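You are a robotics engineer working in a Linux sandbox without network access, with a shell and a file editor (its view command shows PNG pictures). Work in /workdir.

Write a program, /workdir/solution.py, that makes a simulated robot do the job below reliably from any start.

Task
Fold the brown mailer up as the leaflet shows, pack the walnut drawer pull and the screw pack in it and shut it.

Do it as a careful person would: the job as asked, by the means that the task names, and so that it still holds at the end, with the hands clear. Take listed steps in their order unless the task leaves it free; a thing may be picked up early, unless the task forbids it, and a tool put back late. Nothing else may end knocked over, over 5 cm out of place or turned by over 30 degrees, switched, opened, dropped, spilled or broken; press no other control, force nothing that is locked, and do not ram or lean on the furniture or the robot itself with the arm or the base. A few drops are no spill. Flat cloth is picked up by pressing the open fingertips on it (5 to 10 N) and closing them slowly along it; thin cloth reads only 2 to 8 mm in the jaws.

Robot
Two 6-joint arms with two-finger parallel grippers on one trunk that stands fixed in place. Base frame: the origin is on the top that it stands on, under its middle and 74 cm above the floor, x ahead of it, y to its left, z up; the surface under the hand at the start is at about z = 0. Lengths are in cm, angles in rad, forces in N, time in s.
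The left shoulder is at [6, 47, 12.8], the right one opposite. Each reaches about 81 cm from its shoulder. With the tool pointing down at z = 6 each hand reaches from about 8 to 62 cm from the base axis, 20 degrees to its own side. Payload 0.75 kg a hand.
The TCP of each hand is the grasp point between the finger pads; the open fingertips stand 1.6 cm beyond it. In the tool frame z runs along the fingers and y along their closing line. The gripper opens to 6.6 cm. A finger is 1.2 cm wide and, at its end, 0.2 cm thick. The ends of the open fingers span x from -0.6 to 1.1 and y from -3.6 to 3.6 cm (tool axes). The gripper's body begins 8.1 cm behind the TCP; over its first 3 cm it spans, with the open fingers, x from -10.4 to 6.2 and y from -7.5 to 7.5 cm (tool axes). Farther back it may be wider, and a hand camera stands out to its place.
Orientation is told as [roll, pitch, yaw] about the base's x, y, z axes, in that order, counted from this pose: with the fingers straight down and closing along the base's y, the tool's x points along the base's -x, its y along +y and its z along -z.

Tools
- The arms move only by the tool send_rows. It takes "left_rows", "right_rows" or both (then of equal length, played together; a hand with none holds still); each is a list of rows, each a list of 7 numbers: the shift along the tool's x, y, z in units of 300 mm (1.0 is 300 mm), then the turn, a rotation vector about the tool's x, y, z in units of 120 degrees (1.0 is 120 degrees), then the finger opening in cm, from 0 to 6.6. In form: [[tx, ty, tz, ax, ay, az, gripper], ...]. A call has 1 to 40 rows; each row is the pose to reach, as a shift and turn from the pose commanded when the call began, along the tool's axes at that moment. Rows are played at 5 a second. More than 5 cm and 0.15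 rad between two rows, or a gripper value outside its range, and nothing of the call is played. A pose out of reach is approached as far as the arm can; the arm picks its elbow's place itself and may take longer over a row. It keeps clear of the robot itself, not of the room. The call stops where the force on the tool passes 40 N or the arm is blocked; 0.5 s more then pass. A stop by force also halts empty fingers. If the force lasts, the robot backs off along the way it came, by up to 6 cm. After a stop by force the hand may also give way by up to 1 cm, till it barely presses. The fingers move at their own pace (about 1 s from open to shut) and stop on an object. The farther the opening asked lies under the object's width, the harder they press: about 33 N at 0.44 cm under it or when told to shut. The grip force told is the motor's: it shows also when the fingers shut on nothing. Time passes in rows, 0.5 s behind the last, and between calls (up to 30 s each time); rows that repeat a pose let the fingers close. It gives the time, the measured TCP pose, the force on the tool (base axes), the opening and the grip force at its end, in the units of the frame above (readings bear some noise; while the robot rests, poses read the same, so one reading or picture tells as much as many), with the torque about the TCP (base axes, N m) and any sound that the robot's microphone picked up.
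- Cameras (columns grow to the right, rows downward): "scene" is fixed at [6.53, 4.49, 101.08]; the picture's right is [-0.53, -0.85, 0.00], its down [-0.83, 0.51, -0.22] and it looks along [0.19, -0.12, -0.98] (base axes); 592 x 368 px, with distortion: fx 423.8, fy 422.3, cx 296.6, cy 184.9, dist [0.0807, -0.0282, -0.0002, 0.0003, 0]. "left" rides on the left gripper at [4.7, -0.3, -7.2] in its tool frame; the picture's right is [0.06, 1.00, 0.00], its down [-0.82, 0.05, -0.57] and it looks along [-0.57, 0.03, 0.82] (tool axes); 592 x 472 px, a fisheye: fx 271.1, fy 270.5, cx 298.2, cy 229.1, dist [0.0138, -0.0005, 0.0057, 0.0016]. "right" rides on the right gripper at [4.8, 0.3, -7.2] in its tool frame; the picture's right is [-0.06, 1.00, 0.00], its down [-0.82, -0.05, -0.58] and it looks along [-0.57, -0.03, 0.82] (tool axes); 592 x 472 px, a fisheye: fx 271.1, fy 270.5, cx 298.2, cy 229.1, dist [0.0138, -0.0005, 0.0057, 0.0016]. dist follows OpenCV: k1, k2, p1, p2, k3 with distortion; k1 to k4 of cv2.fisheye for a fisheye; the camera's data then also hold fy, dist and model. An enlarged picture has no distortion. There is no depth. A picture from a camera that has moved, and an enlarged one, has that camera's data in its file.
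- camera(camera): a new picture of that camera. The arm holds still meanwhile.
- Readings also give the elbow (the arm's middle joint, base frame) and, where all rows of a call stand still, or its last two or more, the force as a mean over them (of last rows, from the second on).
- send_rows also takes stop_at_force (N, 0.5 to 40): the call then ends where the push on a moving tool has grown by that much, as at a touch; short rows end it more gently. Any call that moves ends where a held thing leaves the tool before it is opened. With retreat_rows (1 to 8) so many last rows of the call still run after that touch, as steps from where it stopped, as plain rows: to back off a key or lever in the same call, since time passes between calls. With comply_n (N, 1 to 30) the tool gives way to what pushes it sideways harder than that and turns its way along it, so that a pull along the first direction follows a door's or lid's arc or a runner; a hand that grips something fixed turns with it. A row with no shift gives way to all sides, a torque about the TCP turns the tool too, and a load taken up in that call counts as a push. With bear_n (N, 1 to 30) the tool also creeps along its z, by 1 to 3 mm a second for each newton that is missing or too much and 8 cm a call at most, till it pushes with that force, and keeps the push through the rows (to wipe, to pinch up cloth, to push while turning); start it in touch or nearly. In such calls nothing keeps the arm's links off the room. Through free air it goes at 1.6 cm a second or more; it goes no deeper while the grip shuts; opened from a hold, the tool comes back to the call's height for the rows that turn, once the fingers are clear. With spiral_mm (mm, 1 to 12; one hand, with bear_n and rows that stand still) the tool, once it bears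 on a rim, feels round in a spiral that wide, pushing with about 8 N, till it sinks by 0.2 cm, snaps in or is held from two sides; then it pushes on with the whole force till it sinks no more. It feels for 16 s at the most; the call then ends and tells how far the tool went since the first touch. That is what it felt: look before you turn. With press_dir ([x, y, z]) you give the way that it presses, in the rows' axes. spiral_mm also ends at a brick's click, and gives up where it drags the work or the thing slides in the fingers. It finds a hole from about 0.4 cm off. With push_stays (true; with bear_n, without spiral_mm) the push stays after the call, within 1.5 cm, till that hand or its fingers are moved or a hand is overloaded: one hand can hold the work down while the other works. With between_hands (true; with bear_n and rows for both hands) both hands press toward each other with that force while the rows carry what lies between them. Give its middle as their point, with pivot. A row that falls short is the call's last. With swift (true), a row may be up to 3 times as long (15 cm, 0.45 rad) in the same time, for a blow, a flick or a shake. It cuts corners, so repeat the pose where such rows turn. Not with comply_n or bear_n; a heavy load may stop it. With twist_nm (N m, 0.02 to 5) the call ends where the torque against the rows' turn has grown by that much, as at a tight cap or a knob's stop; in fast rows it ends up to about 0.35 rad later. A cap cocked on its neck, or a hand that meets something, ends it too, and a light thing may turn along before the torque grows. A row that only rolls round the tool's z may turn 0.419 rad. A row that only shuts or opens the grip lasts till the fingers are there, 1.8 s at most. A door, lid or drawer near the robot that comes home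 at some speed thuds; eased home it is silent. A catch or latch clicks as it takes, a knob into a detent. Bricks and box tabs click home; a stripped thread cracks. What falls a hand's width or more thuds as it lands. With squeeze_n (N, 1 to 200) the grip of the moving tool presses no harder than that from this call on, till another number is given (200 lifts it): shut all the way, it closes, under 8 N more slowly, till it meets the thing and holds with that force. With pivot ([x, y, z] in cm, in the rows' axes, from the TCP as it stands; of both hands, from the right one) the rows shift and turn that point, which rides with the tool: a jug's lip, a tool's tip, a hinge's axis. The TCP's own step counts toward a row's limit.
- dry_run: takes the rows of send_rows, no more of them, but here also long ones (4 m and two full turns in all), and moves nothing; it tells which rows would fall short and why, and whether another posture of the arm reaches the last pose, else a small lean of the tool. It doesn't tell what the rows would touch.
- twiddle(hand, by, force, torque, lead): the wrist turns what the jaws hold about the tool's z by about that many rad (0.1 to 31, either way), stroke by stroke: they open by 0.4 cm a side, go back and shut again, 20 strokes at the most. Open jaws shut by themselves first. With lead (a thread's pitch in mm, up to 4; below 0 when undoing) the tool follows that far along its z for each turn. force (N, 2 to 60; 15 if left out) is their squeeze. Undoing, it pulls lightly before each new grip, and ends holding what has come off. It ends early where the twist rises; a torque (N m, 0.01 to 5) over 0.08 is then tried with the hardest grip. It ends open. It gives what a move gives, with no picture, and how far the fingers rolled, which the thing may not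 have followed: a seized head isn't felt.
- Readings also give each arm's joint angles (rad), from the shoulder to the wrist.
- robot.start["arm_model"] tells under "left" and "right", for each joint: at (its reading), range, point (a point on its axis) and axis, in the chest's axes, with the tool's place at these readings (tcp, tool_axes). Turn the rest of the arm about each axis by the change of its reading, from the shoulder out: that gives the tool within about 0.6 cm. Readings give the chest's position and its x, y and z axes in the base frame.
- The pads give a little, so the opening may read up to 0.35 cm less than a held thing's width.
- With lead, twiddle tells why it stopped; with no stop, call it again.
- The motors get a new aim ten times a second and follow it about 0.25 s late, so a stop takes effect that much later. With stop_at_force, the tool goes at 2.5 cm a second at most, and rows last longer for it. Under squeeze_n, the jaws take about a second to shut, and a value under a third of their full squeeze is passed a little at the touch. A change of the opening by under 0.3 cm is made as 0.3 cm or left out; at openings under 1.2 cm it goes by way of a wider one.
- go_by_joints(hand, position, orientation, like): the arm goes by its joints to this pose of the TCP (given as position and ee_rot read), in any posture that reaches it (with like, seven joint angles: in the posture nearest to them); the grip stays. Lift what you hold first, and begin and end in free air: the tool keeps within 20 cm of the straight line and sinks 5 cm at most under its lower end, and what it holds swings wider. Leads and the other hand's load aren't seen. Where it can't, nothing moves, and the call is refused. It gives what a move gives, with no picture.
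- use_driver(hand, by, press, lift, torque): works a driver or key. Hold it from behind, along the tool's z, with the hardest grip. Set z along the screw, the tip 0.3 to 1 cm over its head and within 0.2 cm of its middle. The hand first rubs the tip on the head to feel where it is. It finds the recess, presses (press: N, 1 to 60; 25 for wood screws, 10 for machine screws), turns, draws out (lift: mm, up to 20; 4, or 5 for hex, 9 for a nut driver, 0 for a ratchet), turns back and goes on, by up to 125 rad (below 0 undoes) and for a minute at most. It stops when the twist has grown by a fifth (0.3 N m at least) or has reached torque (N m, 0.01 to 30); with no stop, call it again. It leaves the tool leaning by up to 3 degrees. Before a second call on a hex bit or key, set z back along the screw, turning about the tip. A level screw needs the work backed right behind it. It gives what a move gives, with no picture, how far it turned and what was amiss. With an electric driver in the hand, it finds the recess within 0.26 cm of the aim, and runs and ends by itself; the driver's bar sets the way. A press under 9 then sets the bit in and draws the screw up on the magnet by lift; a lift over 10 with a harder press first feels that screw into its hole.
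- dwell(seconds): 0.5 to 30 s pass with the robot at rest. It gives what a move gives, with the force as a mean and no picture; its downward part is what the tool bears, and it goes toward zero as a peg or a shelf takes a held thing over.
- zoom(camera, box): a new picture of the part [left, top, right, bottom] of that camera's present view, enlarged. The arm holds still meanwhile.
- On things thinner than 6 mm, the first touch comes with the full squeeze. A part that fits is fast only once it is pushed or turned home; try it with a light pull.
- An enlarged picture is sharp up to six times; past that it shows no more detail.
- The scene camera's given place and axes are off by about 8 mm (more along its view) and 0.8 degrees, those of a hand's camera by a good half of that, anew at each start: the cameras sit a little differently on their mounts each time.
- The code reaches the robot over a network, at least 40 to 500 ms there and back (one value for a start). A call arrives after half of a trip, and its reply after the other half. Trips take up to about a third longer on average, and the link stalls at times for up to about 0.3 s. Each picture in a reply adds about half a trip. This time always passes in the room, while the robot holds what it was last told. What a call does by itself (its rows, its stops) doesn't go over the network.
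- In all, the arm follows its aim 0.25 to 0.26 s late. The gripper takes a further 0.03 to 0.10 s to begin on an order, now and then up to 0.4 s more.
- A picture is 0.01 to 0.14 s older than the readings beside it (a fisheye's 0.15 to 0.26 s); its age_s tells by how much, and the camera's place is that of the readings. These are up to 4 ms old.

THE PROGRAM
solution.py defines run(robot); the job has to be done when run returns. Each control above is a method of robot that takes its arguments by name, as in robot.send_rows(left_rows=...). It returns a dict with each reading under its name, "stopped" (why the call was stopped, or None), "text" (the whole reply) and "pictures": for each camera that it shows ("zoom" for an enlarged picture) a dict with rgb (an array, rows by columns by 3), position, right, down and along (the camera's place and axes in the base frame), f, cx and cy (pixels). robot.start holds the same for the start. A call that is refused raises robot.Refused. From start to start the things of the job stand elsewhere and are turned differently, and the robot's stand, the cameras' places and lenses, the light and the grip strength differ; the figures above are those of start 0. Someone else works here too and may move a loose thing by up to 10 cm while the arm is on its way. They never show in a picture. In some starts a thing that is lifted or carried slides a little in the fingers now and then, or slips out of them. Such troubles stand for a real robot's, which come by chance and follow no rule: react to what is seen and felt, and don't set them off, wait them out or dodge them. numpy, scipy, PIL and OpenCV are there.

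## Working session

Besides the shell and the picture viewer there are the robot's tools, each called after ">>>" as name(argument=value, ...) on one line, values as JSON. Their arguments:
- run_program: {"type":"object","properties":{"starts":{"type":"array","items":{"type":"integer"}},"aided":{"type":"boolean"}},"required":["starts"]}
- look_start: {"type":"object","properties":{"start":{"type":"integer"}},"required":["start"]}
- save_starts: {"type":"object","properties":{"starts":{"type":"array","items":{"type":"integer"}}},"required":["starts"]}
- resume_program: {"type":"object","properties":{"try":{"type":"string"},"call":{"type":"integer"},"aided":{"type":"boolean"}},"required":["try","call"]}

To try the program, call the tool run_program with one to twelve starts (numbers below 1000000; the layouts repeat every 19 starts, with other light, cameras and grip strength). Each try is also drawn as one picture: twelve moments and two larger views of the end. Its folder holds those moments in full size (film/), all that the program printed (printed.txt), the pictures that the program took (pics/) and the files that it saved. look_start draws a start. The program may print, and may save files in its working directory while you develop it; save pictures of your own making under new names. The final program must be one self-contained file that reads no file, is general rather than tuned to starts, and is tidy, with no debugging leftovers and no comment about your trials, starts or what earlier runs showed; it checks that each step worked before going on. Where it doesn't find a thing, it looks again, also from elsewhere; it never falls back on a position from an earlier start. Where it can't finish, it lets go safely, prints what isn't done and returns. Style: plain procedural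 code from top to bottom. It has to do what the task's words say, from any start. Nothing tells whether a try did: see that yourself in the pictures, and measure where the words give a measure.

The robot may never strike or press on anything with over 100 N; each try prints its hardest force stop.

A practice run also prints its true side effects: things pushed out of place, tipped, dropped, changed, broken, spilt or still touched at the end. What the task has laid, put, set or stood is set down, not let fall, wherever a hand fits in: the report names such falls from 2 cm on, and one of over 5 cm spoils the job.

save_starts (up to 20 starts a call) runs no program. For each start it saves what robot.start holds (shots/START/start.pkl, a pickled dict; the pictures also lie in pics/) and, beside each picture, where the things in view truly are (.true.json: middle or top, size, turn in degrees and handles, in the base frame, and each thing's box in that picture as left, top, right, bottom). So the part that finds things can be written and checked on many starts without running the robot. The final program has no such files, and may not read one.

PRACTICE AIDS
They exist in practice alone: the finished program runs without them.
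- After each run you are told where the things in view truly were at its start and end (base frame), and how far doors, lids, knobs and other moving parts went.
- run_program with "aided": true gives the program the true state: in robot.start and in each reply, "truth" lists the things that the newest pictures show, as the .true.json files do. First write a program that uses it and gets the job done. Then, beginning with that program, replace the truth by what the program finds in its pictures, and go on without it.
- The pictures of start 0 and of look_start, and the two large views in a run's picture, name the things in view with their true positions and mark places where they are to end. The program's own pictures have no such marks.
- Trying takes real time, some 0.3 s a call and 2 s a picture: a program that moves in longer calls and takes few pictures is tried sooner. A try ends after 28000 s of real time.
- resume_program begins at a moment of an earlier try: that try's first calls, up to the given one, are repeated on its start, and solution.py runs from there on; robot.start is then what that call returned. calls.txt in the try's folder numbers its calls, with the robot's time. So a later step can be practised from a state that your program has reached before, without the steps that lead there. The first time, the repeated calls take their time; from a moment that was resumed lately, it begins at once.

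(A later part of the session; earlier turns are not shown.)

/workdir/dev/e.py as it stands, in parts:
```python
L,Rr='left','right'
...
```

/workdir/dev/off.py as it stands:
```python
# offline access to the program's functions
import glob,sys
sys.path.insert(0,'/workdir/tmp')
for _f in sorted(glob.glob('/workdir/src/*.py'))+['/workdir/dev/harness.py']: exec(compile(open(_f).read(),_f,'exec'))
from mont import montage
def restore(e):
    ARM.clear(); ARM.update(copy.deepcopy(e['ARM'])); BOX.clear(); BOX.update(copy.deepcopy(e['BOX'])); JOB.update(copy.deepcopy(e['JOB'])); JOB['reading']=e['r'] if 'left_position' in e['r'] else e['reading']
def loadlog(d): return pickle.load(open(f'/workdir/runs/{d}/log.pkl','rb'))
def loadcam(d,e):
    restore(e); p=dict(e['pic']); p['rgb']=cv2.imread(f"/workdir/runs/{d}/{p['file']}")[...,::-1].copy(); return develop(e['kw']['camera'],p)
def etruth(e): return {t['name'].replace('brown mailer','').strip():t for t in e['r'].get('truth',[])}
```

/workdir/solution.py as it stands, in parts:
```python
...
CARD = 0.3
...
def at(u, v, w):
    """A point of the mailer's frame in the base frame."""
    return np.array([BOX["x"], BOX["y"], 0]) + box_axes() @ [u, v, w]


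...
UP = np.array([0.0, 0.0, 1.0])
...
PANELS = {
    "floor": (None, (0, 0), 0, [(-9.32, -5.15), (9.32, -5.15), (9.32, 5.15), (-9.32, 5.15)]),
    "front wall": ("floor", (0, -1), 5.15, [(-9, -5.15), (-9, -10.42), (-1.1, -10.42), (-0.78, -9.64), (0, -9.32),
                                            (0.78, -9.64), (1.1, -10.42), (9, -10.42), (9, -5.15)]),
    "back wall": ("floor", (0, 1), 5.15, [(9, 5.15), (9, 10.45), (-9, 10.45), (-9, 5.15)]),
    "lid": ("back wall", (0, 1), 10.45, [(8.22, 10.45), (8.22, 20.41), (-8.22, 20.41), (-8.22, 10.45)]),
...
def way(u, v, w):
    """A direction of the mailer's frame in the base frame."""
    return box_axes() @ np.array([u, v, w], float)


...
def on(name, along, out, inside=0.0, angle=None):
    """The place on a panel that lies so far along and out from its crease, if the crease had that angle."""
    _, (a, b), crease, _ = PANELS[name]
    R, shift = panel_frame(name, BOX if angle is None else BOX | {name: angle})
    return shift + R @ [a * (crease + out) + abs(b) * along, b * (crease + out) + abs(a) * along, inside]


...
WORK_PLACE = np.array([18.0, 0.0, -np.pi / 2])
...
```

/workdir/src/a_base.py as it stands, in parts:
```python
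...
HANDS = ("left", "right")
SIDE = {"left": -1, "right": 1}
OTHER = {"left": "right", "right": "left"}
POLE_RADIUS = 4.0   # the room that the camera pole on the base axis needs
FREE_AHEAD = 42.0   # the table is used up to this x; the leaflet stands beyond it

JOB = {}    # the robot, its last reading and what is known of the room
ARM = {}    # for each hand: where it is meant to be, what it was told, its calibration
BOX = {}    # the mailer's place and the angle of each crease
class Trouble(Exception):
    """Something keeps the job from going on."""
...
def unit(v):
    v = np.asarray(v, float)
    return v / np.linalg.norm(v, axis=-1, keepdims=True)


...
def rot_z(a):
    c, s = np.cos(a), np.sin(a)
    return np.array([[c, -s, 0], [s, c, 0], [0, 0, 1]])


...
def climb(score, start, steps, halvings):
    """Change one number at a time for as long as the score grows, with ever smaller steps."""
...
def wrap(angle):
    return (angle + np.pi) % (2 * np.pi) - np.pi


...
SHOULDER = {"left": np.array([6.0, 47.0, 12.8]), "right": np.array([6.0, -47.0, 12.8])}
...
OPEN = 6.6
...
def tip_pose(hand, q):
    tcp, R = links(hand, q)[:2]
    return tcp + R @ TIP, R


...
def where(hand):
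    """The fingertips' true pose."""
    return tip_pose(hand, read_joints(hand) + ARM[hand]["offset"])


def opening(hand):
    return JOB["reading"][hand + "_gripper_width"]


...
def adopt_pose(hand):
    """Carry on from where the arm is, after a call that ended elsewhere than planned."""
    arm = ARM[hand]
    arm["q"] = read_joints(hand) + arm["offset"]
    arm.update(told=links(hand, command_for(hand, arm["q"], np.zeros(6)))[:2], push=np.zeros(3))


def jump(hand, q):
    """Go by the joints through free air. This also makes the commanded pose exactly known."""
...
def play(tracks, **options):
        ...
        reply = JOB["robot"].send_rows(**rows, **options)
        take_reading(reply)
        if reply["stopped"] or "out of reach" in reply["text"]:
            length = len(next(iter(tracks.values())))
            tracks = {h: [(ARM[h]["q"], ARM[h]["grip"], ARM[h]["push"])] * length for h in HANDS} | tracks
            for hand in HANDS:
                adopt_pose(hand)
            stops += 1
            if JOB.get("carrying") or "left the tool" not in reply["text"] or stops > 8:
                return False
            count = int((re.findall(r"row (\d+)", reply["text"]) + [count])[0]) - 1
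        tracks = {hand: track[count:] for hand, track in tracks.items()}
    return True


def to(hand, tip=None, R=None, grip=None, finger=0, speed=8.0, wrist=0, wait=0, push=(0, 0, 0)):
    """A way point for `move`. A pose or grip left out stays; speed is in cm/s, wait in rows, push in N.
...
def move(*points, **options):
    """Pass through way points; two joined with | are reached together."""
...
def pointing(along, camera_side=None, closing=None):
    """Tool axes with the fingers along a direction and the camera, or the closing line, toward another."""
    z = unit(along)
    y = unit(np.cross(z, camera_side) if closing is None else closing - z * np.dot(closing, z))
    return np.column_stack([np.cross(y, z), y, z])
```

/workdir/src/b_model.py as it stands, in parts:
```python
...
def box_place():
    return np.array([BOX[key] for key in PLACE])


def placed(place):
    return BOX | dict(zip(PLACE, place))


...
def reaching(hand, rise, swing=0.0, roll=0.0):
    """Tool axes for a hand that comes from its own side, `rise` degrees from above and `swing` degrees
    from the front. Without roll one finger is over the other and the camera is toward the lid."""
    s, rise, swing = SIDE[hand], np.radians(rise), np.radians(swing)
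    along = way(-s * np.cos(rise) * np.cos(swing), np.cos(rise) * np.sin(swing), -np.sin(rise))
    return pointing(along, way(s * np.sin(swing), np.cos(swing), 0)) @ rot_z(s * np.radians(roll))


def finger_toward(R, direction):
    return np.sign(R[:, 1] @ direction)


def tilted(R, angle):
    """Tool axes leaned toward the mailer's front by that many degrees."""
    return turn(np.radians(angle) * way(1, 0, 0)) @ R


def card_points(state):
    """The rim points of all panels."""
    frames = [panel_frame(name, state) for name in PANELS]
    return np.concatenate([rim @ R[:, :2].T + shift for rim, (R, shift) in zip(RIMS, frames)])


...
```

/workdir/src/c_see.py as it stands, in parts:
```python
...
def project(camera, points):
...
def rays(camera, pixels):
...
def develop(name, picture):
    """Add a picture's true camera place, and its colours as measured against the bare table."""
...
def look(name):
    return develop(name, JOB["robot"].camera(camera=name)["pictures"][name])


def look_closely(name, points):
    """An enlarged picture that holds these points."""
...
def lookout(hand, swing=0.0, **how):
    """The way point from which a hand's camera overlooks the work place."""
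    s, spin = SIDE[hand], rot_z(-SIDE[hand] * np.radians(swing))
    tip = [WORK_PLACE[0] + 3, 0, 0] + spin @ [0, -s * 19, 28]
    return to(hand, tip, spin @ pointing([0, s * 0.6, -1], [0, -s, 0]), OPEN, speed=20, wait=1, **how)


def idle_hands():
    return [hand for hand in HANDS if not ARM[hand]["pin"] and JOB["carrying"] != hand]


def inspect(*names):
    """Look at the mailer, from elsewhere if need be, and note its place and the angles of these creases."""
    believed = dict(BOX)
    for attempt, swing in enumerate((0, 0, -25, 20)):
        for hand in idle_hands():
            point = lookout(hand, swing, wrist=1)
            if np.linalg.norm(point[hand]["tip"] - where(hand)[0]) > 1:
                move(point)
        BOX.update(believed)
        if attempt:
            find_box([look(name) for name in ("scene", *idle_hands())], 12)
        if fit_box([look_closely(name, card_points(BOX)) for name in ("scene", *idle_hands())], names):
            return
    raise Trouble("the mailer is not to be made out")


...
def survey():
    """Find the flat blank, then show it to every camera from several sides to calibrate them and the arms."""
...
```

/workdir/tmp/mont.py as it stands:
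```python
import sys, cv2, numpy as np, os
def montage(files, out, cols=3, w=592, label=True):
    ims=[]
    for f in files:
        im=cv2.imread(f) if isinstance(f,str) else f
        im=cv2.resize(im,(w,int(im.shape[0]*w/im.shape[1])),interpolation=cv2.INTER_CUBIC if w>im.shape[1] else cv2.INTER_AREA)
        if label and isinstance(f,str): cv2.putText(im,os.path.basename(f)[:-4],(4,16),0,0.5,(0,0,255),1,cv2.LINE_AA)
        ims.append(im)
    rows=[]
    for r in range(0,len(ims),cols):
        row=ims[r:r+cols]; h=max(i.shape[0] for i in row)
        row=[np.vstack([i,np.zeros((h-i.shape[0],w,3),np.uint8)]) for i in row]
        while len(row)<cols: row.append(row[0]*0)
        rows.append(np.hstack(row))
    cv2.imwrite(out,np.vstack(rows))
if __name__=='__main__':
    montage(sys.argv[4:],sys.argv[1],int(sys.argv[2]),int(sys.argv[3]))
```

View /workdir/tmp/a.png

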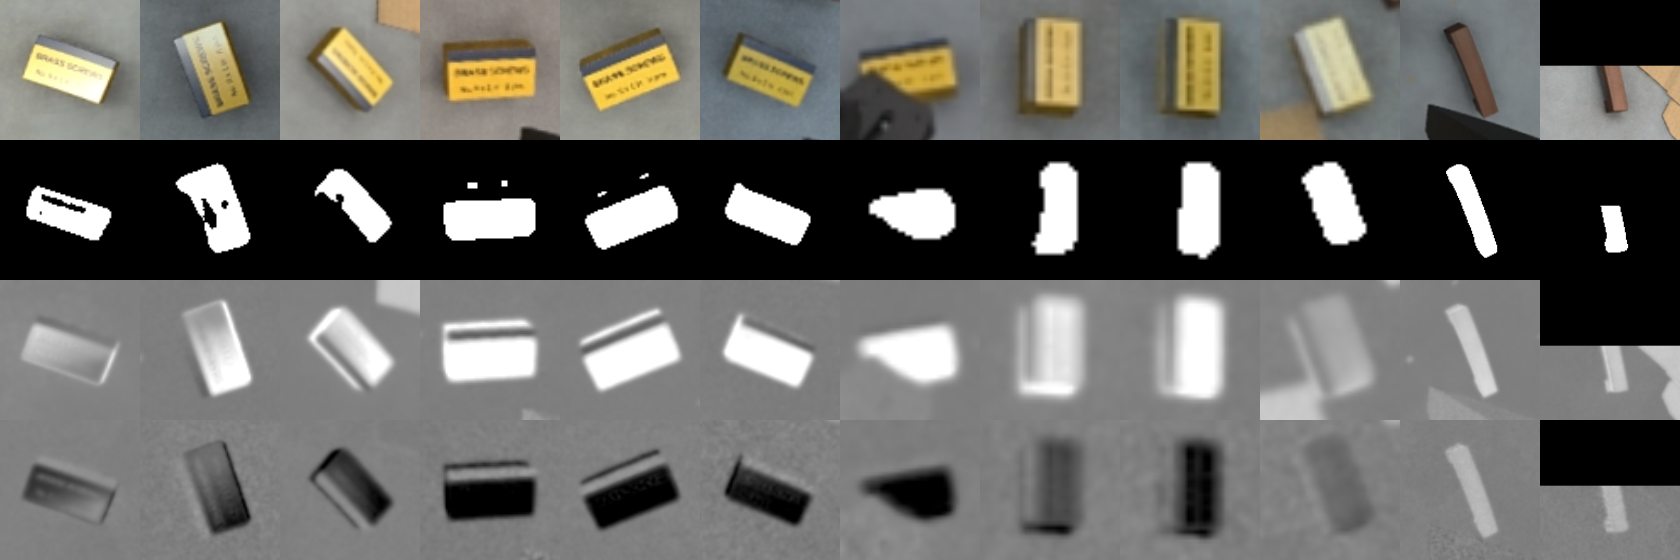

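```bash
cd /workdir; cat > src/d_fold.py <<'E'
# ---------------------------------------------------------------- holding and pushing card

# Where a hand holds the mailer down: u on its own side, v, w, the hand's rise and swing, and its opening.
# With no opening one fingertip is on the floor, and the front wall stands between the fingers.
PINS = {"front wall": (5, -6.5, CARD, 62, -15, 5), "floor": (1, 0.9, CARD, 65, -20, 6),
        "back of the floor": (1, 3.7, CARD, 65, -20, 4.6), "lid": (4, 16.5, CARD, 65, 0, 6),
        "side": (17, -0.5, CARD, 62, -25, 6), "rim": (9.45, -2.2, 5.5, 58, 0, 4),
        "tray": (3, -1, CARD, 73, 0, None), "tray from behind": (4.8, -2.5, CARD, 67, -45, None),
        "tray from above": (4.9, -1.4, CARD, 88, -20, None)}


def aim(hand):
    return tip_pose(hand, ARM[hand]["q"])[0]


def fingertip(hand, finger):
    tip, R = where(hand)
    return tip + finger * opening(hand) / 2 * R[:, 1]


def unpin(hand):
    if ARM[hand]["busy"] in PINS:
        move(to(hand), to(hand, aim(hand) + 0.6 * UP, speed=2), to(hand, aim(hand) + 7 * UP))
        ARM[hand]["busy"] = None


def pin(hand, spot):
    """Hold the mailer down with this hand alone. If it has moved meanwhile, take hold anew."""
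    if ARM[hand]["busy"] == spot:
        return
    u, v, w, rise, swing, grip = PINS[spot]
    for _ in range(TRIES):
        for either in HANDS:
            unpin(either)
        local = SIDE[hand] * u, v, w + 0.5 * np.cos(np.radians(rise))
        tip, R = at(*local), reaching(hand, rise, swing, 90 if grip else 94)
        f = 0 if grip else finger_toward(R, way(0, 1, 0))
        landed = move(to(hand, tip + (3 if grip else 7.5) * UP, R, grip or OPEN, f, speed=15, wrist=1),
                      to(hand, tip + 0.7 * UP, finger=f), to(hand, tip, finger=f, speed=2),
                      to(hand, push=-(20 if grip and w == CARD else 16) * UP))
        ARM[hand]["busy"] = spot
        if idle_hands():
            inspect()
        if landed and np.linalg.norm(at(*local) - tip) < 1.2:
            return
    raise Trouble("the mailer cannot be held down")


def insist(name, least, action, *args):
    """Repeat an action, with a look after each go, till a crease stays folded by at least that angle."""
    for _ in range(TRIES):
        if BOX[name] < least:
            action(*args)
            inspect(name)
    if BOX[name] < least:
        raise Trouble(f"the {name} does not stay folded")


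def touch(hand, name, along, out, angle, R, finger, gap=0.0, **how):
    """The way point at which a fingertip lies on a panel's outer face, with its crease at that angle."""
    inward = on(name, along, out, 1, angle) - on(name, along, out, 0, angle)
    gap += CARD / 2 + 0.5 * abs(inward @ R[:, 0]) + 0.22 * max(finger * inward @ R[:, 1], 0)
    return to(hand, on(name, along, out, -gap, angle), R, OPEN, finger, **how)


def slide_blank(goal):
    """Press on the flat card with both hands and carry it to a place."""
    start = box_place()
    halfway = rot_z(-(start[2] + goal[2]) / 2)
    spots = {hand: halfway @ [0, -s * 7.5, 0] + [0, 3, 0] for hand, s in SIDE.items()}
    first = {hand: at(*spots[hand]) for hand in HANDS}

    def both(height, force=0, **how):
        point = {}
        for hand, s in SIDE.items():
            tip = at(*spots[hand])
            ahead = (tip - first[hand]) / max(np.linalg.norm(tip - first[hand]), 0.5)
            point |= to(hand, tip + height * UP, pointing([0, s * 0.45, -1], [0, -s, 0]), 0,
                        push=force * (0.55 * ahead - UP), **how)
        return point

    path = [both(6, speed=18, wrist=1), both(0.5, speed=6), both(0.5, 6)]
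    for place in np.linspace(start, goal, 5)[1:]:
        BOX.update(placed(place))
        path.append(both(0.5, 6, speed=5))
    move(*path, both(0.5, 6, wait=1), both(0.5, 4), both(0.5, 2), both(0.5), both(0.9, speed=1), both(5))


def place_blank():
    """Bring the blank to where both arms reach all round it. Wide turns are made farther from the pole."""
    for _ in range(3 * TRIES):
        inspect()
        off = wrap(WORK_PLACE[2] - BOX["yaw"])
        if abs(off) < 0.04 and np.linalg.norm(box_place()[:2] - WORK_PLACE[:2]) < 0.8:
            return survey()
        yaw = BOX["yaw"] + np.clip(off, -0.8, 0.8)
        slide_blank(np.r_[WORK_PLACE[:2] if abs(off) <= 0.8 else (23, 0) - 5 * rot_z(yaw)[:2, 1], yaw])
    raise Trouble("the mailer does not slide to its place")


# ---------------------------------------------------------------- front wall, back wall and ears

# How the right hand pushes a wall over: the wall's angle, the place on it, and the hand's rise, swing and roll.
SWEEPS = {"front wall up": ((22, 8.1, 4.4, 35, 12, 180), (50, 8.1, 4.4, 29, 19, 187), (85, 5.3, 4.4, 22, 27, 195), (100, 5, 4.4, 26, 30, 195)),
          "front wall": ((50, 8.1, 4.4, 22, 36, 180), (90, 5, 4.4, 22, 32, 195), (155, 5, 4.4, 38, 40, 195)),
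          "back wall": ((12, 8.6, 10.8, 35, 5, 180), (50, 8.6, 10.8, 31, -17, 152), (80, 6.6, 9.8, 28, -34, 130),
                        (115, 6, 8, 37, -40, 117), (150, 6, 7.5, 46, -45, 105))}
SQUARE = 84.5   # a wall that leans out more than this keeps its ears in the side wall's way


def sweeping(name, keys, angle, beyond=(0, 0), speed=5, **how):
    angles, *columns = np.transpose(SWEEPS[keys])
    along, out, *posture = [np.interp(angle, angles, column) for column in columns]
    return touch("right", name, along + beyond[0], out + beyond[1], angle, reaching("right", *posture), LOWER, speed=speed, **how)


def pry(name, along, length, swing, wrist):
    """Push the lower fingertip against a flat panel's edge and lift it, so that it stays off the table.

    A fingertip that is pushed along the table digs in, so it feels for the table first and skims just over it.
    """
    R, inward = reaching("right", 35, swing, 180), way(-1, 0, 0)
    length += 0.5 * abs(inward @ R[:, 0])
    edge = on(name, along, length, 0, 0)

    def near(depth, height, **how):
        return to("right", edge + depth * inward + height * UP, R, OPEN, LOWER, **how)

    def lifted(angle, out, force=7, speed=3):
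        return to("right", on(name, along, length + out, 0, angle) + shift, finger=LOWER, speed=speed,
                  push=force * (on(name, along, 0, 0, angle) - on(name, along, 1, 0, angle)))

    move(near(-1.5, 2.5, speed=18, wrist=wrist), near(-1.5, 0.5, speed=5), near(-1.5, -0.2, speed=1.5))
    edge[2] = JOB["table height"] = fingertip("right", LOWER)[2] + 0.03
    move(near(-1.5, 0.15, speed=1), near(-0.6, 0.06, speed=1.5))
    miss = fingertip("right", LOWER) - (edge - 0.6 * inward + 0.06 * UP)
    for depth in np.arange(0.1, 1.1, 0.16):
        move(near(depth - miss @ inward, -miss[2], speed=1.5))
        shift = fingertip("right", LOWER) - edge
        if depth - shift @ inward > 0.1 and np.dot(JOB["reading"]["right_ft_force"], inward) < -7:
            break
    shift += edge - on(name, along, length, 0, 0)
    move(lifted(5, -0.15, speed=1), *[lifted(angle, -0.1) for angle in (12, 19, 26, 33, 40)])
    move(lifted(40, 0.2, 0), lifted(30, 1.5, 0))
    BOX[name] = 12


def plough(swing, wrist, *path):
    """Run the lower fingertip along the table, in under a raised panel and on under its neighbour."""
    tips = [at(u, v, JOB["table height"] + 0.3) for u, v in path]
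    move(to("right", tips[0] + way(1.5, 0, 2.5), reaching("right", 35, swing, 180), OPEN, LOWER, speed=18, wrist=wrist),
         *[to("right", tip, finger=LOWER, speed=3.5) for tip in tips[:-1]],
         to("right", tips[-1], finger=LOWER, speed=3, push=way(-3, 0, 3)))


def pry_front_ear():
    pin("left", "front wall")
    pry("right front ear", -7.6, 4.66, 12, -1)


def pry_lid_wing():
    pin("left", "lid")
    pry("right lid wing", 16.5, 4.33, 5, 1)


def raise_front_wall():
    """Get under the front wall by way of its ear, fold it up, and press the ear flat again."""
    wall, ear = "front wall", "right front ear"
    insist(ear, 5, pry_front_ear)
    pin("left", "floor")
    plough(12, -1, (14.6, -8.3), (12.5, -8.5), (10, -9.3), (8.3, -9.3))
    move(*[sweeping(wall, "front wall up", angle, wait=10 * (angle == 100)) for angle in (20, 40, 60, 80, 100, 80, 60, 35)])
    BOX[wall] = 48
    move(to("right", on(ear, -9, 6, -1, 0), finger=LOWER),
         *[to("right", on(ear, -7.6, out, 0.5, angle), finger=LOWER, speed=5, wait=3 * (angle < 0))
           for angle, out in ((30, 5.8), (25, 3.5), (-10, 3.5), (15, 3.5), (15, 6))])
    BOX[ear] = 0
    inspect(wall, ear)


def raise_back_wall():
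    """Get under the lid by way of its wing, and lever the back wall up with it."""
    wall, wing = "back wall", "right lid wing"
    insist(wing, 5, pry_lid_wing)
    pin("left", "lid")
    plough(5, 1, (13.5, 16.3), (11.5, 16.1), (9.1, 16), (9, 16))
    ARM["right"]["busy"] = "under the card"
    pin("left", "tray")
    move(*[sweeping(wall, wall, angle, wait=20 * (angle == 90)) for angle in (10, 25, 40, 55, 72, 90, 72, 55, 35)],
         sweeping(wall, wall, 33, (7, 0)))
    ARM["right"]["busy"], BOX[wall] = None, 45
    inspect(wall, wing)


def overfold(name, spot, beyond):
    """Push a raised wall far past upright and hold it there, so that it springs back to stand square."""
    pin("left", spot)
    start = BOX[name] - 12
    top = JOB[name] = min(JOB[name] + 1.7 * (88 - BOX[name]), 157) if BOX[name] > 75 and name in JOB else 147
    move(sweeping(name, name, start, beyond, speed=18, wrist=WRIST[name]),
         *[sweeping(name, name, angle) for angle in np.linspace(start, top, 7)])
    inward = on(name, 0, 0, 1, top) - on(name, 0, 0, 0, top)
    move(sweeping(name, name, top, gap=(where("right")[0] - aim("right")) @ inward, wait=75),
         *[sweeping(name, name, angle) for angle in (130, 112, 94, 76)], sweeping(name, name, 76, beyond))
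    BOX[name] = 88


def fold_front_wall():
    insist("front wall", 25, raise_front_wall)
    insist("front wall", SQUARE, overfold, "front wall", "back of the floor", (2, 2.5))


def fold_back_wall():
    insist("back wall", 25, raise_back_wall)
    insist("back wall", SQUARE, overfold, "back wall", "side", (8, 0))


def fold_ear(hand, end):
    """Sweep an ear inward with one finger, then pinch it against its wall so that it stays square.

    The sweep is low, so that it does not tip the wall in and jam the ear on the card under it.
    """
    name, s = f"{hand} {end} ear", 1 if end == "back" else -1

    def finger_at(out, inside, height, rise, swing=0, grip=3.3, speed=5, **how):
        R = reaching(hand, rise, -s * swing, 90)
        return to(hand, on(name, s * (5.15 + height), out, inside, 0), R, grip, finger_toward(R, way(0, -s, 0)), speed, **how)

    pin(OTHER[hand], "side")
    move(finger_at(6, -2.5, 3, 36, 22, speed=18, wrist=-1), finger_at(3.9, -1.2, 1.3, 36, 22), finger_at(2.9, 2, 1.3, 36, 10),
         finger_at(0.5, 2.7, 1.4, 36), finger_at(-2, 2.7, 2.4, 30), finger_at(-2, 0.7, 2.4, 30, grip=0.9, speed=4, wait=10),
         finger_at(-2, 2.7, 2.4, 30, speed=4, wait=2), finger_at(7, 2.7, 2.4, 30, speed=8))
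    BOX[name] = 90


def fold_ears():
    for hand in ("right", "left"):
        for end in ("front", "back"):
            insist(f"{hand} {end} ear", 75, fold_ear, hand, end)


# ---------------------------------------------------------------- side walls

def side_panels(hand):
    return tuple(f"{hand} {name}" for name in ("outer wall", "wall top", "inner wall"))


def raise_side(hand):
    """The other hand lifts the front wall, so that the card tips back. This hand slides a finger under
    the side, and folds it up once the card is let down and held."""
    lifter, s, outer = OTHER[hand], SIDE[hand], side_panels(hand)[0]
    for either in HANDS:
        unpin(either)
    inspect("front wall")
    wall_top, pivot, low = on("front wall", -3.2 * s, 3.8), at(0, 5.3, 0), finger_toward(reaching(hand, 35), -UP)

    def tipped(angle, above=0, speed=4, **how):
        return to(lifter, pivot + tilted(wall_top - pivot, -angle) + above * UP, tilted(reaching(lifter, 75, 0, 90), -angle),
                  speed=speed, **how)

    def under(v, w, **how):
        return to(hand, at(19 * s, v, w), reaching(hand, 35), OPEN, low, **how)

    def lifting(angle, out=9.5):
        return touch(hand, outer, -2, out, angle, reaching(hand, 35 - angle / 8), low, wait=20 * (angle == 100))

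    move(under(-8, 3, speed=18, wrist=-1), tipped(0, 4, grip=3, speed=18, wrist=1), tipped(0), tipped(0, grip=0, wait=2))
    move(tipped(6.5), tipped(13) | under(-8, 0.85), under(-3, 0.85, speed=5), tipped(6.5), tipped(1.5),
         tipped(1.5, grip=OPEN), tipped(0, 4))
    ARM[hand]["busy"] = "under the card"
    pin(lifter, "tray from behind")
    move(*[lifting(angle) for angle in (15, 30, 45, 60, 75, 90, 100, 80, 60, 40)], lifting(35, 14))
    ARM[hand]["busy"], BOX[outer] = None, 50


def roll_over(hand):
    """Push a raised side upright, roll it over the ears, and pinch and rock it till its tab clicks into the floor."""
    s, heard, (outer, top, inner) = SIDE[hand], JOB["heard"], side_panels(hand)
    pin(OTHER[hand], "tray from behind")
    curled = BOX[top] + BOX[inner]

    def pushing(angle, back=0.0, **how):
        if curled < 40:
            return to(hand, on(outer, -2, 11, 0, angle) + way(s * (0.4 + back), 0, -1.8), reaching(hand, 64), 0, **how)
        R = reaching(hand, np.interp(angle, (50, 90), (38, 64)))
        return touch(hand, outer, -2, 4.3 + back, angle, R, finger_toward(R, -UP), back / 3, **how)

    def rolling(top_angle, inner_angle, out, rise, behind):
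        BOX.update({outer: 90, top: top_angle, inner: inner_angle})
        tip, R = on(inner, -2, out, -0.2), reaching(hand, rise)
        grip = (at(s * behind, 0, 0) - tip) @ way(s, 0, 0) / np.sin(np.radians(rise))
        return to(hand, tip, R, grip, finger_toward(R, way(-s, 0, 0)), speed=3)

    keys = ((15, 10, 3.2, 64, 9.7), (40, 12, 2.8, 64, 9.7), (65, 12, 2.3, 64, 9.7), (90, 12, 2, 66, 9.6),
            (100, 25, 2.2, 72, 9.5), (95, 50, 2.5, 78, 9.5), (80, 82, 2.3, 80, 9.5))
    move(pushing(BOX[outer], 3, speed=18, wrist=1), *[pushing(angle, speed=5) for angle in np.linspace(BOX[outer], 90, 4)])
    for key in keys:
        if key[0] + key[1] > min(curled, 100):
            move(rolling(*key))
    for rise in (68, 99, 64, 104, 64, 104):
        if JOB["heard"] == heard:
            move(to(hand, at(9 * s, -2, 3.25 if rise < 80 else 3.1), reaching(hand, rise), 0, wait=2))
    move(to(hand, at(9 * s, -2, 3.3), reaching(hand, 86), 3, wait=2), to(hand, at(9 * s, -2, 10)))
    BOX[top] = BOX[inner] = 90


def fold_side(hand):
    outer, top, inner = side_panels(hand)
    for _ in range(TRIES):
        insist(outer, 30, raise_side, hand)
        roll_over(hand)
        inspect(outer, inner, top)
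        if BOX[outer] > 78 and BOX[top] + BOX[inner] > 150:
            return
    raise Trouble(f"the {hand} side wall does not lock")


# ---------------------------------------------------------------- the lid

def crease_flap():
    """Take the tuck flap and fold it, leaning the lid back out of the way of the packing."""
    def flap_at(lid, flap, out=2.6, **how):
        BOX.update({"lid": lid, "tuck flap": flap})
        return to("left", on("tuck flap", -5, out), tilted(reaching("left", 57, 0, 90), BOX["back wall"] - 90 + lid + flap), **how)

    pin("right", "tray from behind")
    now = BOX["lid"], BOX["tuck flap"]
    move(flap_at(*now, 7, grip=5, speed=18, wrist=1), flap_at(*now), flap_at(*now, grip=0, wait=2))
    move(*[flap_at(*angles) for angles in np.linspace(now, (-40, 78), 4)[1:]], flap_at(-48, 110, wait=20),
         flap_at(-36, 80), flap_at(-24, 52), flap_at(-24, 52, grip=4, wait=2), flap_at(-23, 53, 7))


def crease_wing(hand):
    """Take a lid wing and fold it."""
    name = hand + " lid wing"

    def wing_at(lid, wing, out=2.7, **how):
        BOX.update({"lid": lid, name: wing})
        return to(hand, on(name, 16.5, out), tilted(reaching(hand, 50 - wing / 20, wing, 90), lid), **how)

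    now = BOX["lid"], BOX[name]
    move(wing_at(*now, 7.5, grip=5, speed=18, wrist=1), wing_at(*now), wing_at(*now, grip=0, wait=2))
    move(wing_at(-29, 26), wing_at(-35, 52), wing_at(-42, 78), wing_at(-48, 105, wait=13),
         wing_at(-36, 78), wing_at(-25, 52), wing_at(-25, 52, grip=3, wait=2), wing_at(-25, 52, 7))


def pinch_wing(hand):
    """Pinch a folded wing against the lid, so that it springs back to a little past square."""
    name = hand + " lid wing"

    def finger_at(lid, out, inside, grip=4.2, speed=5, **how):
        BOX["lid"] = lid
        R = tilted(reaching(hand, 28, 0, 90), lid)
        return to(hand, on(name, 16.1, out, inside, 0), R, grip, finger_toward(R, way(0, -1, 0)), speed, **how)

    lid = BOX["lid"]
    move(finger_at(lid, 6.5, 2.6, speed=18, wrist=1), finger_at(lid, 0.3, 2.6), finger_at(lid - 2, -2, 2.5),
         finger_at(-32, -2, 0.7, 0.9, 4), finger_at(-48, -2, 0.7, 0.9, 4, wait=55),
         finger_at(-28, -2, 2.8, speed=4, wait=2), finger_at(-27, 7, 2.8, speed=8))
    BOX[name] = 100


def fold_wings_and_flap():
    for hand in HANDS:
        unpin(hand)
    inspect("back wall", "lid", "tuck flap")
    insist("tuck flap", 40, crease_flap)
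    for hand, spot in (("left", "tray from behind"), ("right", "tray from above")):
        name = hand + " lid wing"
        pin(OTHER[hand], spot)
        inspect("lid", name)
        insist(name, 35, crease_wing, hand)
        insist(name, 92, pinch_wing, hand)


def lead_lid(hand):
    """Lead the tuck flap in behind the front wall with one finger, then press the lid down with the other."""
    along, upright = 4.6 * SIDE[hand], reaching(hand, 62, 0, 90)

    def one_finger(name, out, lid, flap, lean, gap=0.0, **how):
        BOX.update({"lid": lid, "tuck flap": flap})
        R = tilted(upright, lean)
        return touch(hand, name, along, out, BOX[name], R, finger_toward(R, way(0, 1 if name == "lid" else -1, 0)), gap, **how)

    def both_fingers(lid, flap):
        BOX.update({"lid": lid, "tuck flap": flap})
        front, back = on("tuck flap", along, 2.5, -0.28), on("lid", along, 6.4, -0.32)
        lean = np.degrees(np.arcsin(unit(back - front)[2]))
        return to(hand, (front + back) / 2, tilted(upright, lean), np.linalg.norm(back - front), speed=3)

    now = BOX["lid"], BOX["tuck flap"]
    if now[0] < 72:
        move(one_finger("tuck flap", 3, *now, -15, 2.5, speed=18, wrist=1), one_finger("tuck flap", 3, *now, -15, speed=4),
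             *[one_finger("tuck flap", 2.8, *key, -20, speed=4) for key in ((5, 60), (24, 70)) if key[0] > now[0]],
             *[both_fingers(*key) for key in ((40, 90), (48, 103), (55, 117), (63, 117), (70, 108)) if key[0] > min(now[0] - 8, 50)])
    else:
        move(one_finger("lid", 6.4, *now, 22, 3, speed=18, wrist=1))
    move(one_finger("lid", 6.4, 71, 103, 22, wait=1),
         *[one_finger("lid", 6.4, lid, 90, lean, speed=2) for lid, lean in ((77, 17), (84, 12), (90, 10))])
    move(to(hand, push=-8 * UP, wait=75), to(hand), to(hand, aim(hand) + 0.6 * UP, speed=2), to(hand, aim(hand) + 8 * UP))


def shut_lid():
    inspect("lid", "tuck flap")
    for _ in range(TRIES):
        pin("left", "rim")
        lead_lid("right")
        unpin("left")
        inspect("lid", "tuck flap")
        if BOX["lid"] > 84:
            return
    raise Trouble("the lid does not stay shut")


E
cat > src/e_pack.py <<'E'
# ---------------------------------------------------------------- the goods

PACK, PULL = "screw pack", "walnut drawer pull"
GOODS = {PACK: (6.2, 3.6, 2.2), PULL: (11.6, 2.2, 2.6)}
GRASP_HEIGHT = {PACK: 0.8, PULL: 1.3}
PARKING = {PACK: ((38, 37, -0.35), (31, 45, 0)), PULL: ((31, 45, 0), (37, 37, -0.35))}   # x, y and heading, on the left
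SLOTS = {PACK: (2.5, 2.5), PULL: (0, -1.3)}                                              # u on the hand's side, and v


def corners(name, place, scale=1):
    signs = np.array([(a, b, c) for a in (-0.5, 0, 0.5) for b in (-0.5, 0.5) for c in (0, 1)])
    return signs * scale * GOODS[name] @ rot_z(place[2]).T + [*place[:2], 0]


def in_mailer(points):
    """Base frame points as u and v."""
    return (np.asarray(points)[..., :2] - box_place()[:2]) @ rot_z(BOX["yaw"])[:2, :2]


def in_tray(points):
    return BOX["front wall"] > 45 and (np.abs(in_mailer(points)) < (9.2, 5.7)).all()


def colour_of(camera, name):
    """Where a picture shows the pull's red wood or the pack's yellow."""
    tone = camera["hue"] > 0.045 if name == PULL else camera["hue"] < -0.085
    return cv2.medianBlur((tone & (camera["warm"] > 0.2) & (camera["light"] > 0.12)).astype(np.uint8), 5)


def spot_thing(camera, name):
    """A thing's x, y and heading from the patch of its colour that best has its shape. None if there is none."""
    mask, best = colour_of(camera, name), (0.5, None)
    _, labels, boxes, _ = cv2.connectedComponentsWithStats(mask)
    for k in 1 + np.argsort(-boxes[1:, 4])[:15]:
        pixels = np.argwhere(labels == k)[:, ::-1]
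        patch, directions = cv2.fillConvexPoly(np.zeros_like(mask), cv2.convexHull(pixels), 1), rays(camera, pixels)
        points = camera["position"] + directions * (0.7 * GOODS[name][2] - camera["position"][2]) / directions[:, 2:]
        x, y, _ = middle = points.mean(0)
        if len(pixels) < 80 or directions[:, 2].max() > -0.4 or not (-6 < x < 58 and abs(y) < 57):
            continue

        def overlap(place):
            outline = np.round(8 * project(camera, corners(name, place, (1, 0.88, 1)))).astype(np.int32)
            shape = cv2.fillConvexPoly(np.zeros_like(mask), cv2.convexHull(outline), 1, shift=3)
            return cv2.countNonZero(shape & patch) / cv2.countNonZero(shape | patch)

        long_way = np.linalg.svd(points - middle, full_matrices=False)[2][0]
        fit = climb(overlap, [x, y, np.arctan2(long_way[1], long_way[0])], [0.4, 0.4, 0.1], 3)
        best = fit if fit[0] > best[0] else best
    return best[1]


def grasp(hand, name, place, back=0.0, **how):
    """The way point that holds a thing at a place, or lies so far back from it. In the tray the hand leans away from the lid."""
    along = rot_z(place[2])[:, 0]
    lean = np.interp(in_mailer(place)[1], (-1.3, 2.5), (2, 20)) if in_tray(place) else 0
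    R = tilted(pointing(-UP, np.copysign(1, along[:2] @ (SHOULDER[hand][:2] - place[:2])) * along), lean)
    foot = CARD * in_tray(place) + GOODS[name][1] / 2 * np.sin(np.radians(lean))
    return to(hand, np.r_[place[:2], foot] - (GRASP_HEIGHT[name] + back) * R[:, 2], R, **how)


def sightings(name):
    """Places where a thing may be: where it was last, then what the cameras show as the hands go over the table."""
    yield JOB["goods"].get(name)
    yield spot_thing(look("scene"), name)
    for x, y in ((26, 34), (22, 17), (38, 26), (12, 26)):
        for hand in ("right", "left"):
            withdraw()
            move(to(hand, np.array([x, -SIDE[hand] * y, 26]), pointing(-UP, [0, -SIDE[hand], 0]), OPEN, speed=18, wrist=1, wait=1))
            yield spot_thing(look(hand), name)
            yield spot_thing(look("scene"), name)


def hover_over(name):
    """Find a thing and bring the hand on its side right over it, by that hand's camera. Gives the hand."""
    for place in sightings(name):
        hand = None if place is None else "left" if place[1] > 0 else "right"
        for _ in range(TRIES):
            if place is None:
                break
            withdraw(OTHER[hand])
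            move(grasp(hand, name, place, 7.5, grip=OPEN, speed=18, wrist=1, wait=1))
            before, place = place, spot_thing(look(hand), name)
            if place is not None and np.linalg.norm(place[:2] - before[:2]) < 1 and abs(np.sin(place[2] - before[2])) < 0.15:
                JOB["goods"][name] = place
                return hand
    raise Trouble(f"the {name} is not to be found")


def holding(hand):
    return 1.6 < opening(hand) < 4


def let_off(hand, *path):
    ARM[hand]["busy"] = None
    move(*path)


def take(name):
    """Take a thing by its sides and lift it. Gives the hand."""
    for _ in range(TRIES):
        hand = hover_over(name)
        place, width = JOB["goods"][name], GOODS[name][1]
        wide = width + (1 if in_tray(place) else 2.8)
        move(to(hand, grip=wide), grasp(hand, name, place, 3), grasp(hand, name, place, speed=5, wait=1),
             to(hand, grip=width + 0.3), to(hand, grip=0, wait=2))
        ARM[hand]["busy"] = name
        if holding(hand) and move(grasp(hand, name, place, 7 if in_tray(place) else 4)) and holding(hand):
            return hand
        let_off(hand, to(hand, grip=wide, wait=2), grasp(hand, name, place, 7.5))
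    raise Trouble(f"the {name} cannot be picked up")


def put(hand, name, place):
    """Carry a held thing to a place and set it down. False if it was lost on the way."""
    inside = in_tray(place)
    if holding(hand):
        move(grasp(hand, name, place, 7 if inside else 4, speed=12), grasp(hand, name, place, 1.1, speed=5),
             grasp(hand, name, place, 0.05, speed=2.5))
    if not holding(hand):
        let_off(hand, to(hand, aim(hand) + 4 * UP))
        JOB["goods"].pop(name)
        return False
    let_off(hand, to(hand, grip=opening(hand) + (0.7 if inside else 1.6), wait=3), grasp(hand, name, place, 7.5, speed=5))
    JOB["goods"][name] = place
    return True


def park_goods():
    """Lay both things aside, out of the way of the blank and of the hands that fold it."""
    for name in GOODS:
        hover_over(name)
    order = sorted(GOODS, key=lambda name: np.hypot(JOB["goods"][name][0] - 34, abs(JOB["goods"][name][1]) - 41))
    for name, other in zip(order, order[::-1]):
        for _ in range(TRIES):
            hand = take(name)
            spots = np.array(PARKING[name]) * [1, -SIDE[hand], -SIDE[hand]]
            room = [min(cdist(corners(name, spot), corners(other, JOB["goods"][other])).min(), 3.5) for spot in spots]
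            if put(hand, name, spots[np.argmax(room)]):
                break
        else:
            raise Trouble(f"the {name} keeps slipping")


def lies_in_tray(name):
    inspect()
    places = (spot_thing(look_closely(camera, card_points(BOX)), name) for camera in ("scene", *HANDS))
    return any(place is not None and in_tray(corners(name, place)) for place in places)


def stow(name):
    for _ in range(TRIES):
        for hand in HANDS:
            unpin(hand)
        hand = take(name)
        s, (u, v) = SIDE[hand], SLOTS[name]
        if not in_tray(JOB["goods"][name]):
            move(to(hand, at(19 * s, -1, 8), reaching(hand, 90, 0, 90), speed=12))
            inspect()
        if put(hand, name, np.r_[at(s * u, v, 0)[:2], BOX["yaw"]]) and lies_in_tray(name):
            return
    raise Trouble(f"the {name} does not come to lie in the mailer")


E
cat > src/f_run.py <<'E'
# ---------------------------------------------------------------- the job

def begin(robot):
    JOB.update(robot=robot, reading=robot.start, heard=0, table={}, surveys=[], goods={},
               errors={"scene": np.zeros(6), "left": np.zeros(12), "right": np.zeros(12)})
    BOX.update(dict.fromkeys(PANELS, 0.0) | dict(zip(PLACE, WORK_PLACE)))
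    for hand in HANDS:
        ARM[hand] = dict(offset=np.zeros(6), way=np.zeros(6), grip=OPEN, busy=None)
        adopt_pose(hand)
    JOB["cameras"] = {name: develop(name, picture) for name, picture in robot.start["pictures"].items()}


def find_blank():
    move(lookout("left") | lookout("right"))
    for hand in HANDS:
        jump(hand, ARM[hand]["q"] - [0, 0.03, 0, 0, 0, 0])
    survey()


def let_go():
    """Set down what is held, take the load off the card, and clear the hands away."""
    for hand in HANDS:
        name = ARM[hand]["busy"]
        if name in GOODS:
            put(hand, name, JOB["goods"][name])
        unpin(hand)
        let_off(hand, to(hand, grip=max(ARM[hand]["grip"], 3), wait=2))
    withdraw()


STEPS = (("find the mailer", find_blank),
         ("lay the goods aside", park_goods),
         ("bring the mailer to its place", place_blank),
         ("fold up the front wall", fold_front_wall),
         ("fold up the back wall", fold_back_wall),
         ("fold in the ears", fold_ears),
         ("fold and lock the right side wall", fold_side, "right"),
         ("fold and lock the left side wall", fold_side, "left"),
         ("fold the lid's wings and flap", fold_wings_and_flap),
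         ("pack the screw pack", stow, PACK),
         ("pack the drawer pull", stow, PULL),
         ("shut the lid", shut_lid))


def run(robot):
    begin(robot)
    done = 0
    try:
        for _, step, *args in STEPS:
            step(*args)
            done += 1
        print("The mailer is folded, packed and shut.")
    except (Trouble, robot.Refused) as trouble:
        print(f"Stopped: {trouble}. Not done: {'; '.join(words for words, *_ in STEPS[done:])}.")
        try:
            let_go()
        except (Trouble, robot.Refused) as more:
            print(f"The hands are not clear: {more}.")
E
python3 - <<'E'
import re
p='/workdir/src/c_see.py'; s=open(p).read()
old=s[s.index("def idle_hands"):s.index("        BOX.update(believed)")]
new='''def idle_hands():
    return [hand for hand in HANDS if not ARM[hand]["busy"]]


def withdraw(*hands, swing=0):
    """Send these hands, or all idle ones, to their lookouts."""
    for hand in hands or idle_hands():
        point = lookout(hand, swing, wrist=1)
        if np.linalg.norm(point[hand]["tip"] - where(hand)[0]) > 1:
            move(point)


def inspect(*names):
    """Look at the mailer, from elsewhere if need be, and note its place and the angles of these creases."""
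    believed = dict(BOX)
    for attempt, swing in enumerate((0, 0, -25, 20)):
        withdraw(swing=swing)
'''
open(p,'w').write(s.replace(old,new))
p='/workdir/src/a_base.py'; s=open(p).read()
s=s.replace('''if JOB.get("carrying") or "left''','''if any(arm["busy"] in GOODS for arm in ARM.values()) or "left''')
s=s.replace('''FREE_AHEAD = 42.0   # the table is used up to this x; the leaflet stands beyond it
''','''FREE_AHEAD = 42.0   # the table is used up to this x; the leaflet stands beyond it
TRIES = 4
''')
open(p,'w').write(s)
E
cat > tmp/q.py <<'E'
exec(open('/workdir/dev/off.py').read())
BOX.update(dict.fromkeys(PANELS, 0.0) | dict(zip(PLACE, WORK_PLACE)))
print(finger_toward(reaching('right',35,12,180),-UP))
for r in('030','031','032','033','034','035','029'):
    try: L=loadlog(r+'_start7')
    except Exception as e: print(r,e); continue
    print(r,[(e['n'],round(e['ARM']['right']['q'][4],1)) for e in L[::3]])
E
python3 tmp/q.py; grep -h -E "pry:|under|rest|gap|let go|MARK" runs/0{29,30,31,32}_start7/notes.txt | cut -c1-150
```

```text
-1.0
030 [(87, np.float64(-0.8)), (90, np.float64(0.7)), (93, np.float64(0.7)), (96, np.float64(0.6)), (99, np.float64(0.9)), (102, np.float64(1.1)), (105, np.float64(0.8)), (108, np.float64(1.1)), (111, np.float64(1.0)), (114, np.float64(0.9)), (117, np.float64(1.3)), (120, np.float64(0.3)), (123, np.float64(-0.7)), (126, np.float64(-0.7)), (129, np.float64(-0.8)), (132, np.float64(-0.7)), (135, np.float64(-0.3)), (138, np.float64(0.6)), (141, np.float64(0.6)), (144, np.float64(0.6)), (147, np.float64(0.6)), (150, np.float64(0.6))]
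031 [(120, np.float64(0.2)), (123, np.float64(-0.6)), (126, np.float64(-0.6)), (129, np.float64(-0.9)), (132, np.float64(-0.7)), (135, np.float64(-0.8)), (138, np.float64(0.6)), (141, np.float64(0.6)), (144, np.float64(0.6)), (147, np.float64(0.6)), (150, np.float64(0.6)), (153, np.float64(0.6))]
032 [(155, np.float64(0.6)), (158, np.float64(0.3)), (161, np.float64(-0.7)), (164, np.float64(-0.6)), (167, np.float64(-0.5)), (170, np.float64(-0.6)), (173, np.float64(0.6)), (176, np.float64(0.6)), (179, np.float64(0.6)), (182, np.float64(0.8)), (185, np.float64(1.0)), (188, np.float64(1.2))]
033 [(155, np.float64(0.6)), (158, np.float64(0.2)), (161, np.float64(-0.7)), (164, np.float64(-0.5))]
034 [(155, np.float64(0.6)), (158, np.float64(0.2)), (161, np.float64(-0.7)), (164, np.float64(-0.5)), (167, np.float64(-0.7)), (170, np.float64(-0.5)), (173, np.float64(-0.7)), (176, np.float64(-0.5)), (179, np.float64(-0.7)), (182, np.float64(-0.7)), (185, np.float64(-0.7)), (188, np.float64(-0.7)), (191, np.float64(-0.7)), (194, np.float64(-0.5)), (197, np.float64(-0.5)), (200, np.float64(-0.3)), (203, np.float64(0.6)), (206, np.float64(0.5)), (209, np.float64(0.8))]
035 [(155, np.float64(0.7)), (158, np.float64(-0.4)), (161, np.float64(-0.4)), (164, np.float64(-0.6)), (167, np.float64(-0.6)), (170, np.float64(-0.3)), (173, np.float64(0.7)), (176, np.float64(0.6)), (179, np.float64(0.8)), (182, np.float64(0.9)), (185, np.float64(1.2)), (188, np.float64(1.2)), (191, np.float64(0.8)), (194, np.float64(1.0)), (197, np.float64(0.8)), (200, np.float64(0.8)), (203, np.float64(0.8)), (206, np.float64(0.8)), (209, np.float64(0.8)), (212, np.float64(0.8)), (215, np.float64(0.8))]
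029 [(41, np.float64(0.7)), (44, np.float64(1.1)), (47, np.float64(0.3)), (50, np.float64(-0.6)), (53, np.float64(-0.5)), (56, np.float64(-0.4)), (59, np.float64(-0.7)), (62, np.float64(-0.6)), (65, np.float64(-1.0)), (68, np.float64(-0.8)), (71, np.float64(-0.6)), (74, np.float64(-0.9)), (77, np.float64(-0.9)), (80, np.float64(-0.9)), (83, np.float64(-0.9)), (86, np.float64(-0.8)), (89, np.float64(-0.3)), (92, np.float64(0.7)), (95, np.float64(0.6)), (98, np.float64(0.7)), (101, np.float64(0.9))]
[45 73s] MARK parked:  | 17.6,0.0,-90 | l[2 1 5] r[ 1 -1  0]
pry: table 0.29 miss [ 0.15 -0.03 -0.07] depth 0.42000000000000004 [-0.19 -0.07 -0.04] [-0.3, -17.2, 9.2]
[55 92s] rest: rfe=12 | 17.6,0.0,-90 | l[-1 -1  0] r[-1  1  1]
[57 100s] under: fw=7.1 rfe=31 | 17.6,0.1,-90 | l[-1  0  0] r[ 1 -2 -3]
[72 130s] gap -1.03: fw=137 lfe=-3.3 rfe=-2.8 rwt=0.9 | 17.7,0.2,-90 | l[-1 -1  0] r[ -5 -14   4]
[85 232s] let go: fw=85 lfe=-1.2 rfe=-2.1 rwt=0.8 | 17.7,0.4,-90 | l[-3  1  0] r[0 0 1]
[86 235s] MARK front: fw=84 lfe=-1.2 rfe=-2.1 rwt=0.8 | 17.8,0.3,-90 | l[-1  2  0] r[ 0 -2 -1]
pry: table 0.18 miss [ 0.02 -0.04 -0.05] depth 0.1 [ 0.08  0.03 -0.04] [-4.5, -5.3, 3.0]
[94 252s] rest: rlw=11 rwt=0.8 tf=0.3 | 17.7,0.4,-90 | l[-1 -1 -1] r[0 0 0]
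[95 254s] under: rlw=26 rwt=0.8 tf=0.3 | 17.7,0.4,-90 | l[-1 -1 -1] r[ 3  1 -3]
pry: table 0.16 miss [ 0.03 -0.02 -0.09] depth 0.1 [ 0.01 -0.01  0.  ] [-4.7, -6.2, 3.1]
[94 252s] rest: rlw=11 rwt=0.8 | 17.7,0.4,-90 | l[ 0 -1 -1] r[-1  0  0]
[95 254s] under: rlw=27 rwt=0.8 | 17.7,0.4,-90 | l[ 0 -1 -1] r[ 3  1 -2]
[113 289s] gap -1.45: fw=84 lbe=-3.3 lfe=-1.1 liw=0.9 llw=0.9 l=12 rbe=-3.3 rfe=-2.0 rlw=6.0 | 17.5,0.8,-90 | l[-1 -1  0] r[-1  7  3]
[116 308s] let go: bw=82 lbe=-1.3 lfe=-1.1 liw=0.9 llw=0.9 lwt=-0.9 l=1.4 rbe=-1.3 rlw=6.0 | 17.5,0.8,-90 | l[-1 -1  0] r[-1  0  1]
[119 310s] MARK back: lbe=-1.3 lfe=-1.1 liw=0.9 llw=0.9 lwt=-0.9 rbe=-1.3 rfe=-2.0 rlw=6.0 rwt=0.6 | 17.5,0.8,-90 | l[-1 -1  0] r[0 0 0]
[150 381s] MARK ears: lbe=15 lfe=94 liw=1.2 llw=-1.3 lwt=1.1 rbe=9.3 rfe=17 riw=0.9 rlw=5.3 row=-0.6 rwt=-0.4 | 17.1,0.7,-86 | l[1 0 1] r[ 1 -2  0]
[154 384s] MARK ears: lbe=91 lfe=90 rbe=92 rfe=91 rlw=6.1 | 17.6,0.8,-90 | l[1 1 1] r[ 0 -1  0]
pry: table 0.27 miss [ 0.14 -0.04 -0.05] depth 0.1 [ 0.02  0.06 -0.01] [-1.6, -5.5, 1.6]
[165 415s] under:  | 17.9,2.1,-91 | l[0 0 0] r[0 0 0]
[170 426s] MARK raised: bw=81 fw=80 lbe=91 lfe=90 rfe=91 rlw=6.1 | 17.9,2.1,-91 | l[0 0 0] r[0 1 0]
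[188 448s] MARK right: bw=81 fw=80 lbe=91 lfe=90 rbe=91 rfe=90 rlw=6.1 | 17.9,2.2,-91 | l[0 0 0] r[ 0  0 -1]
```

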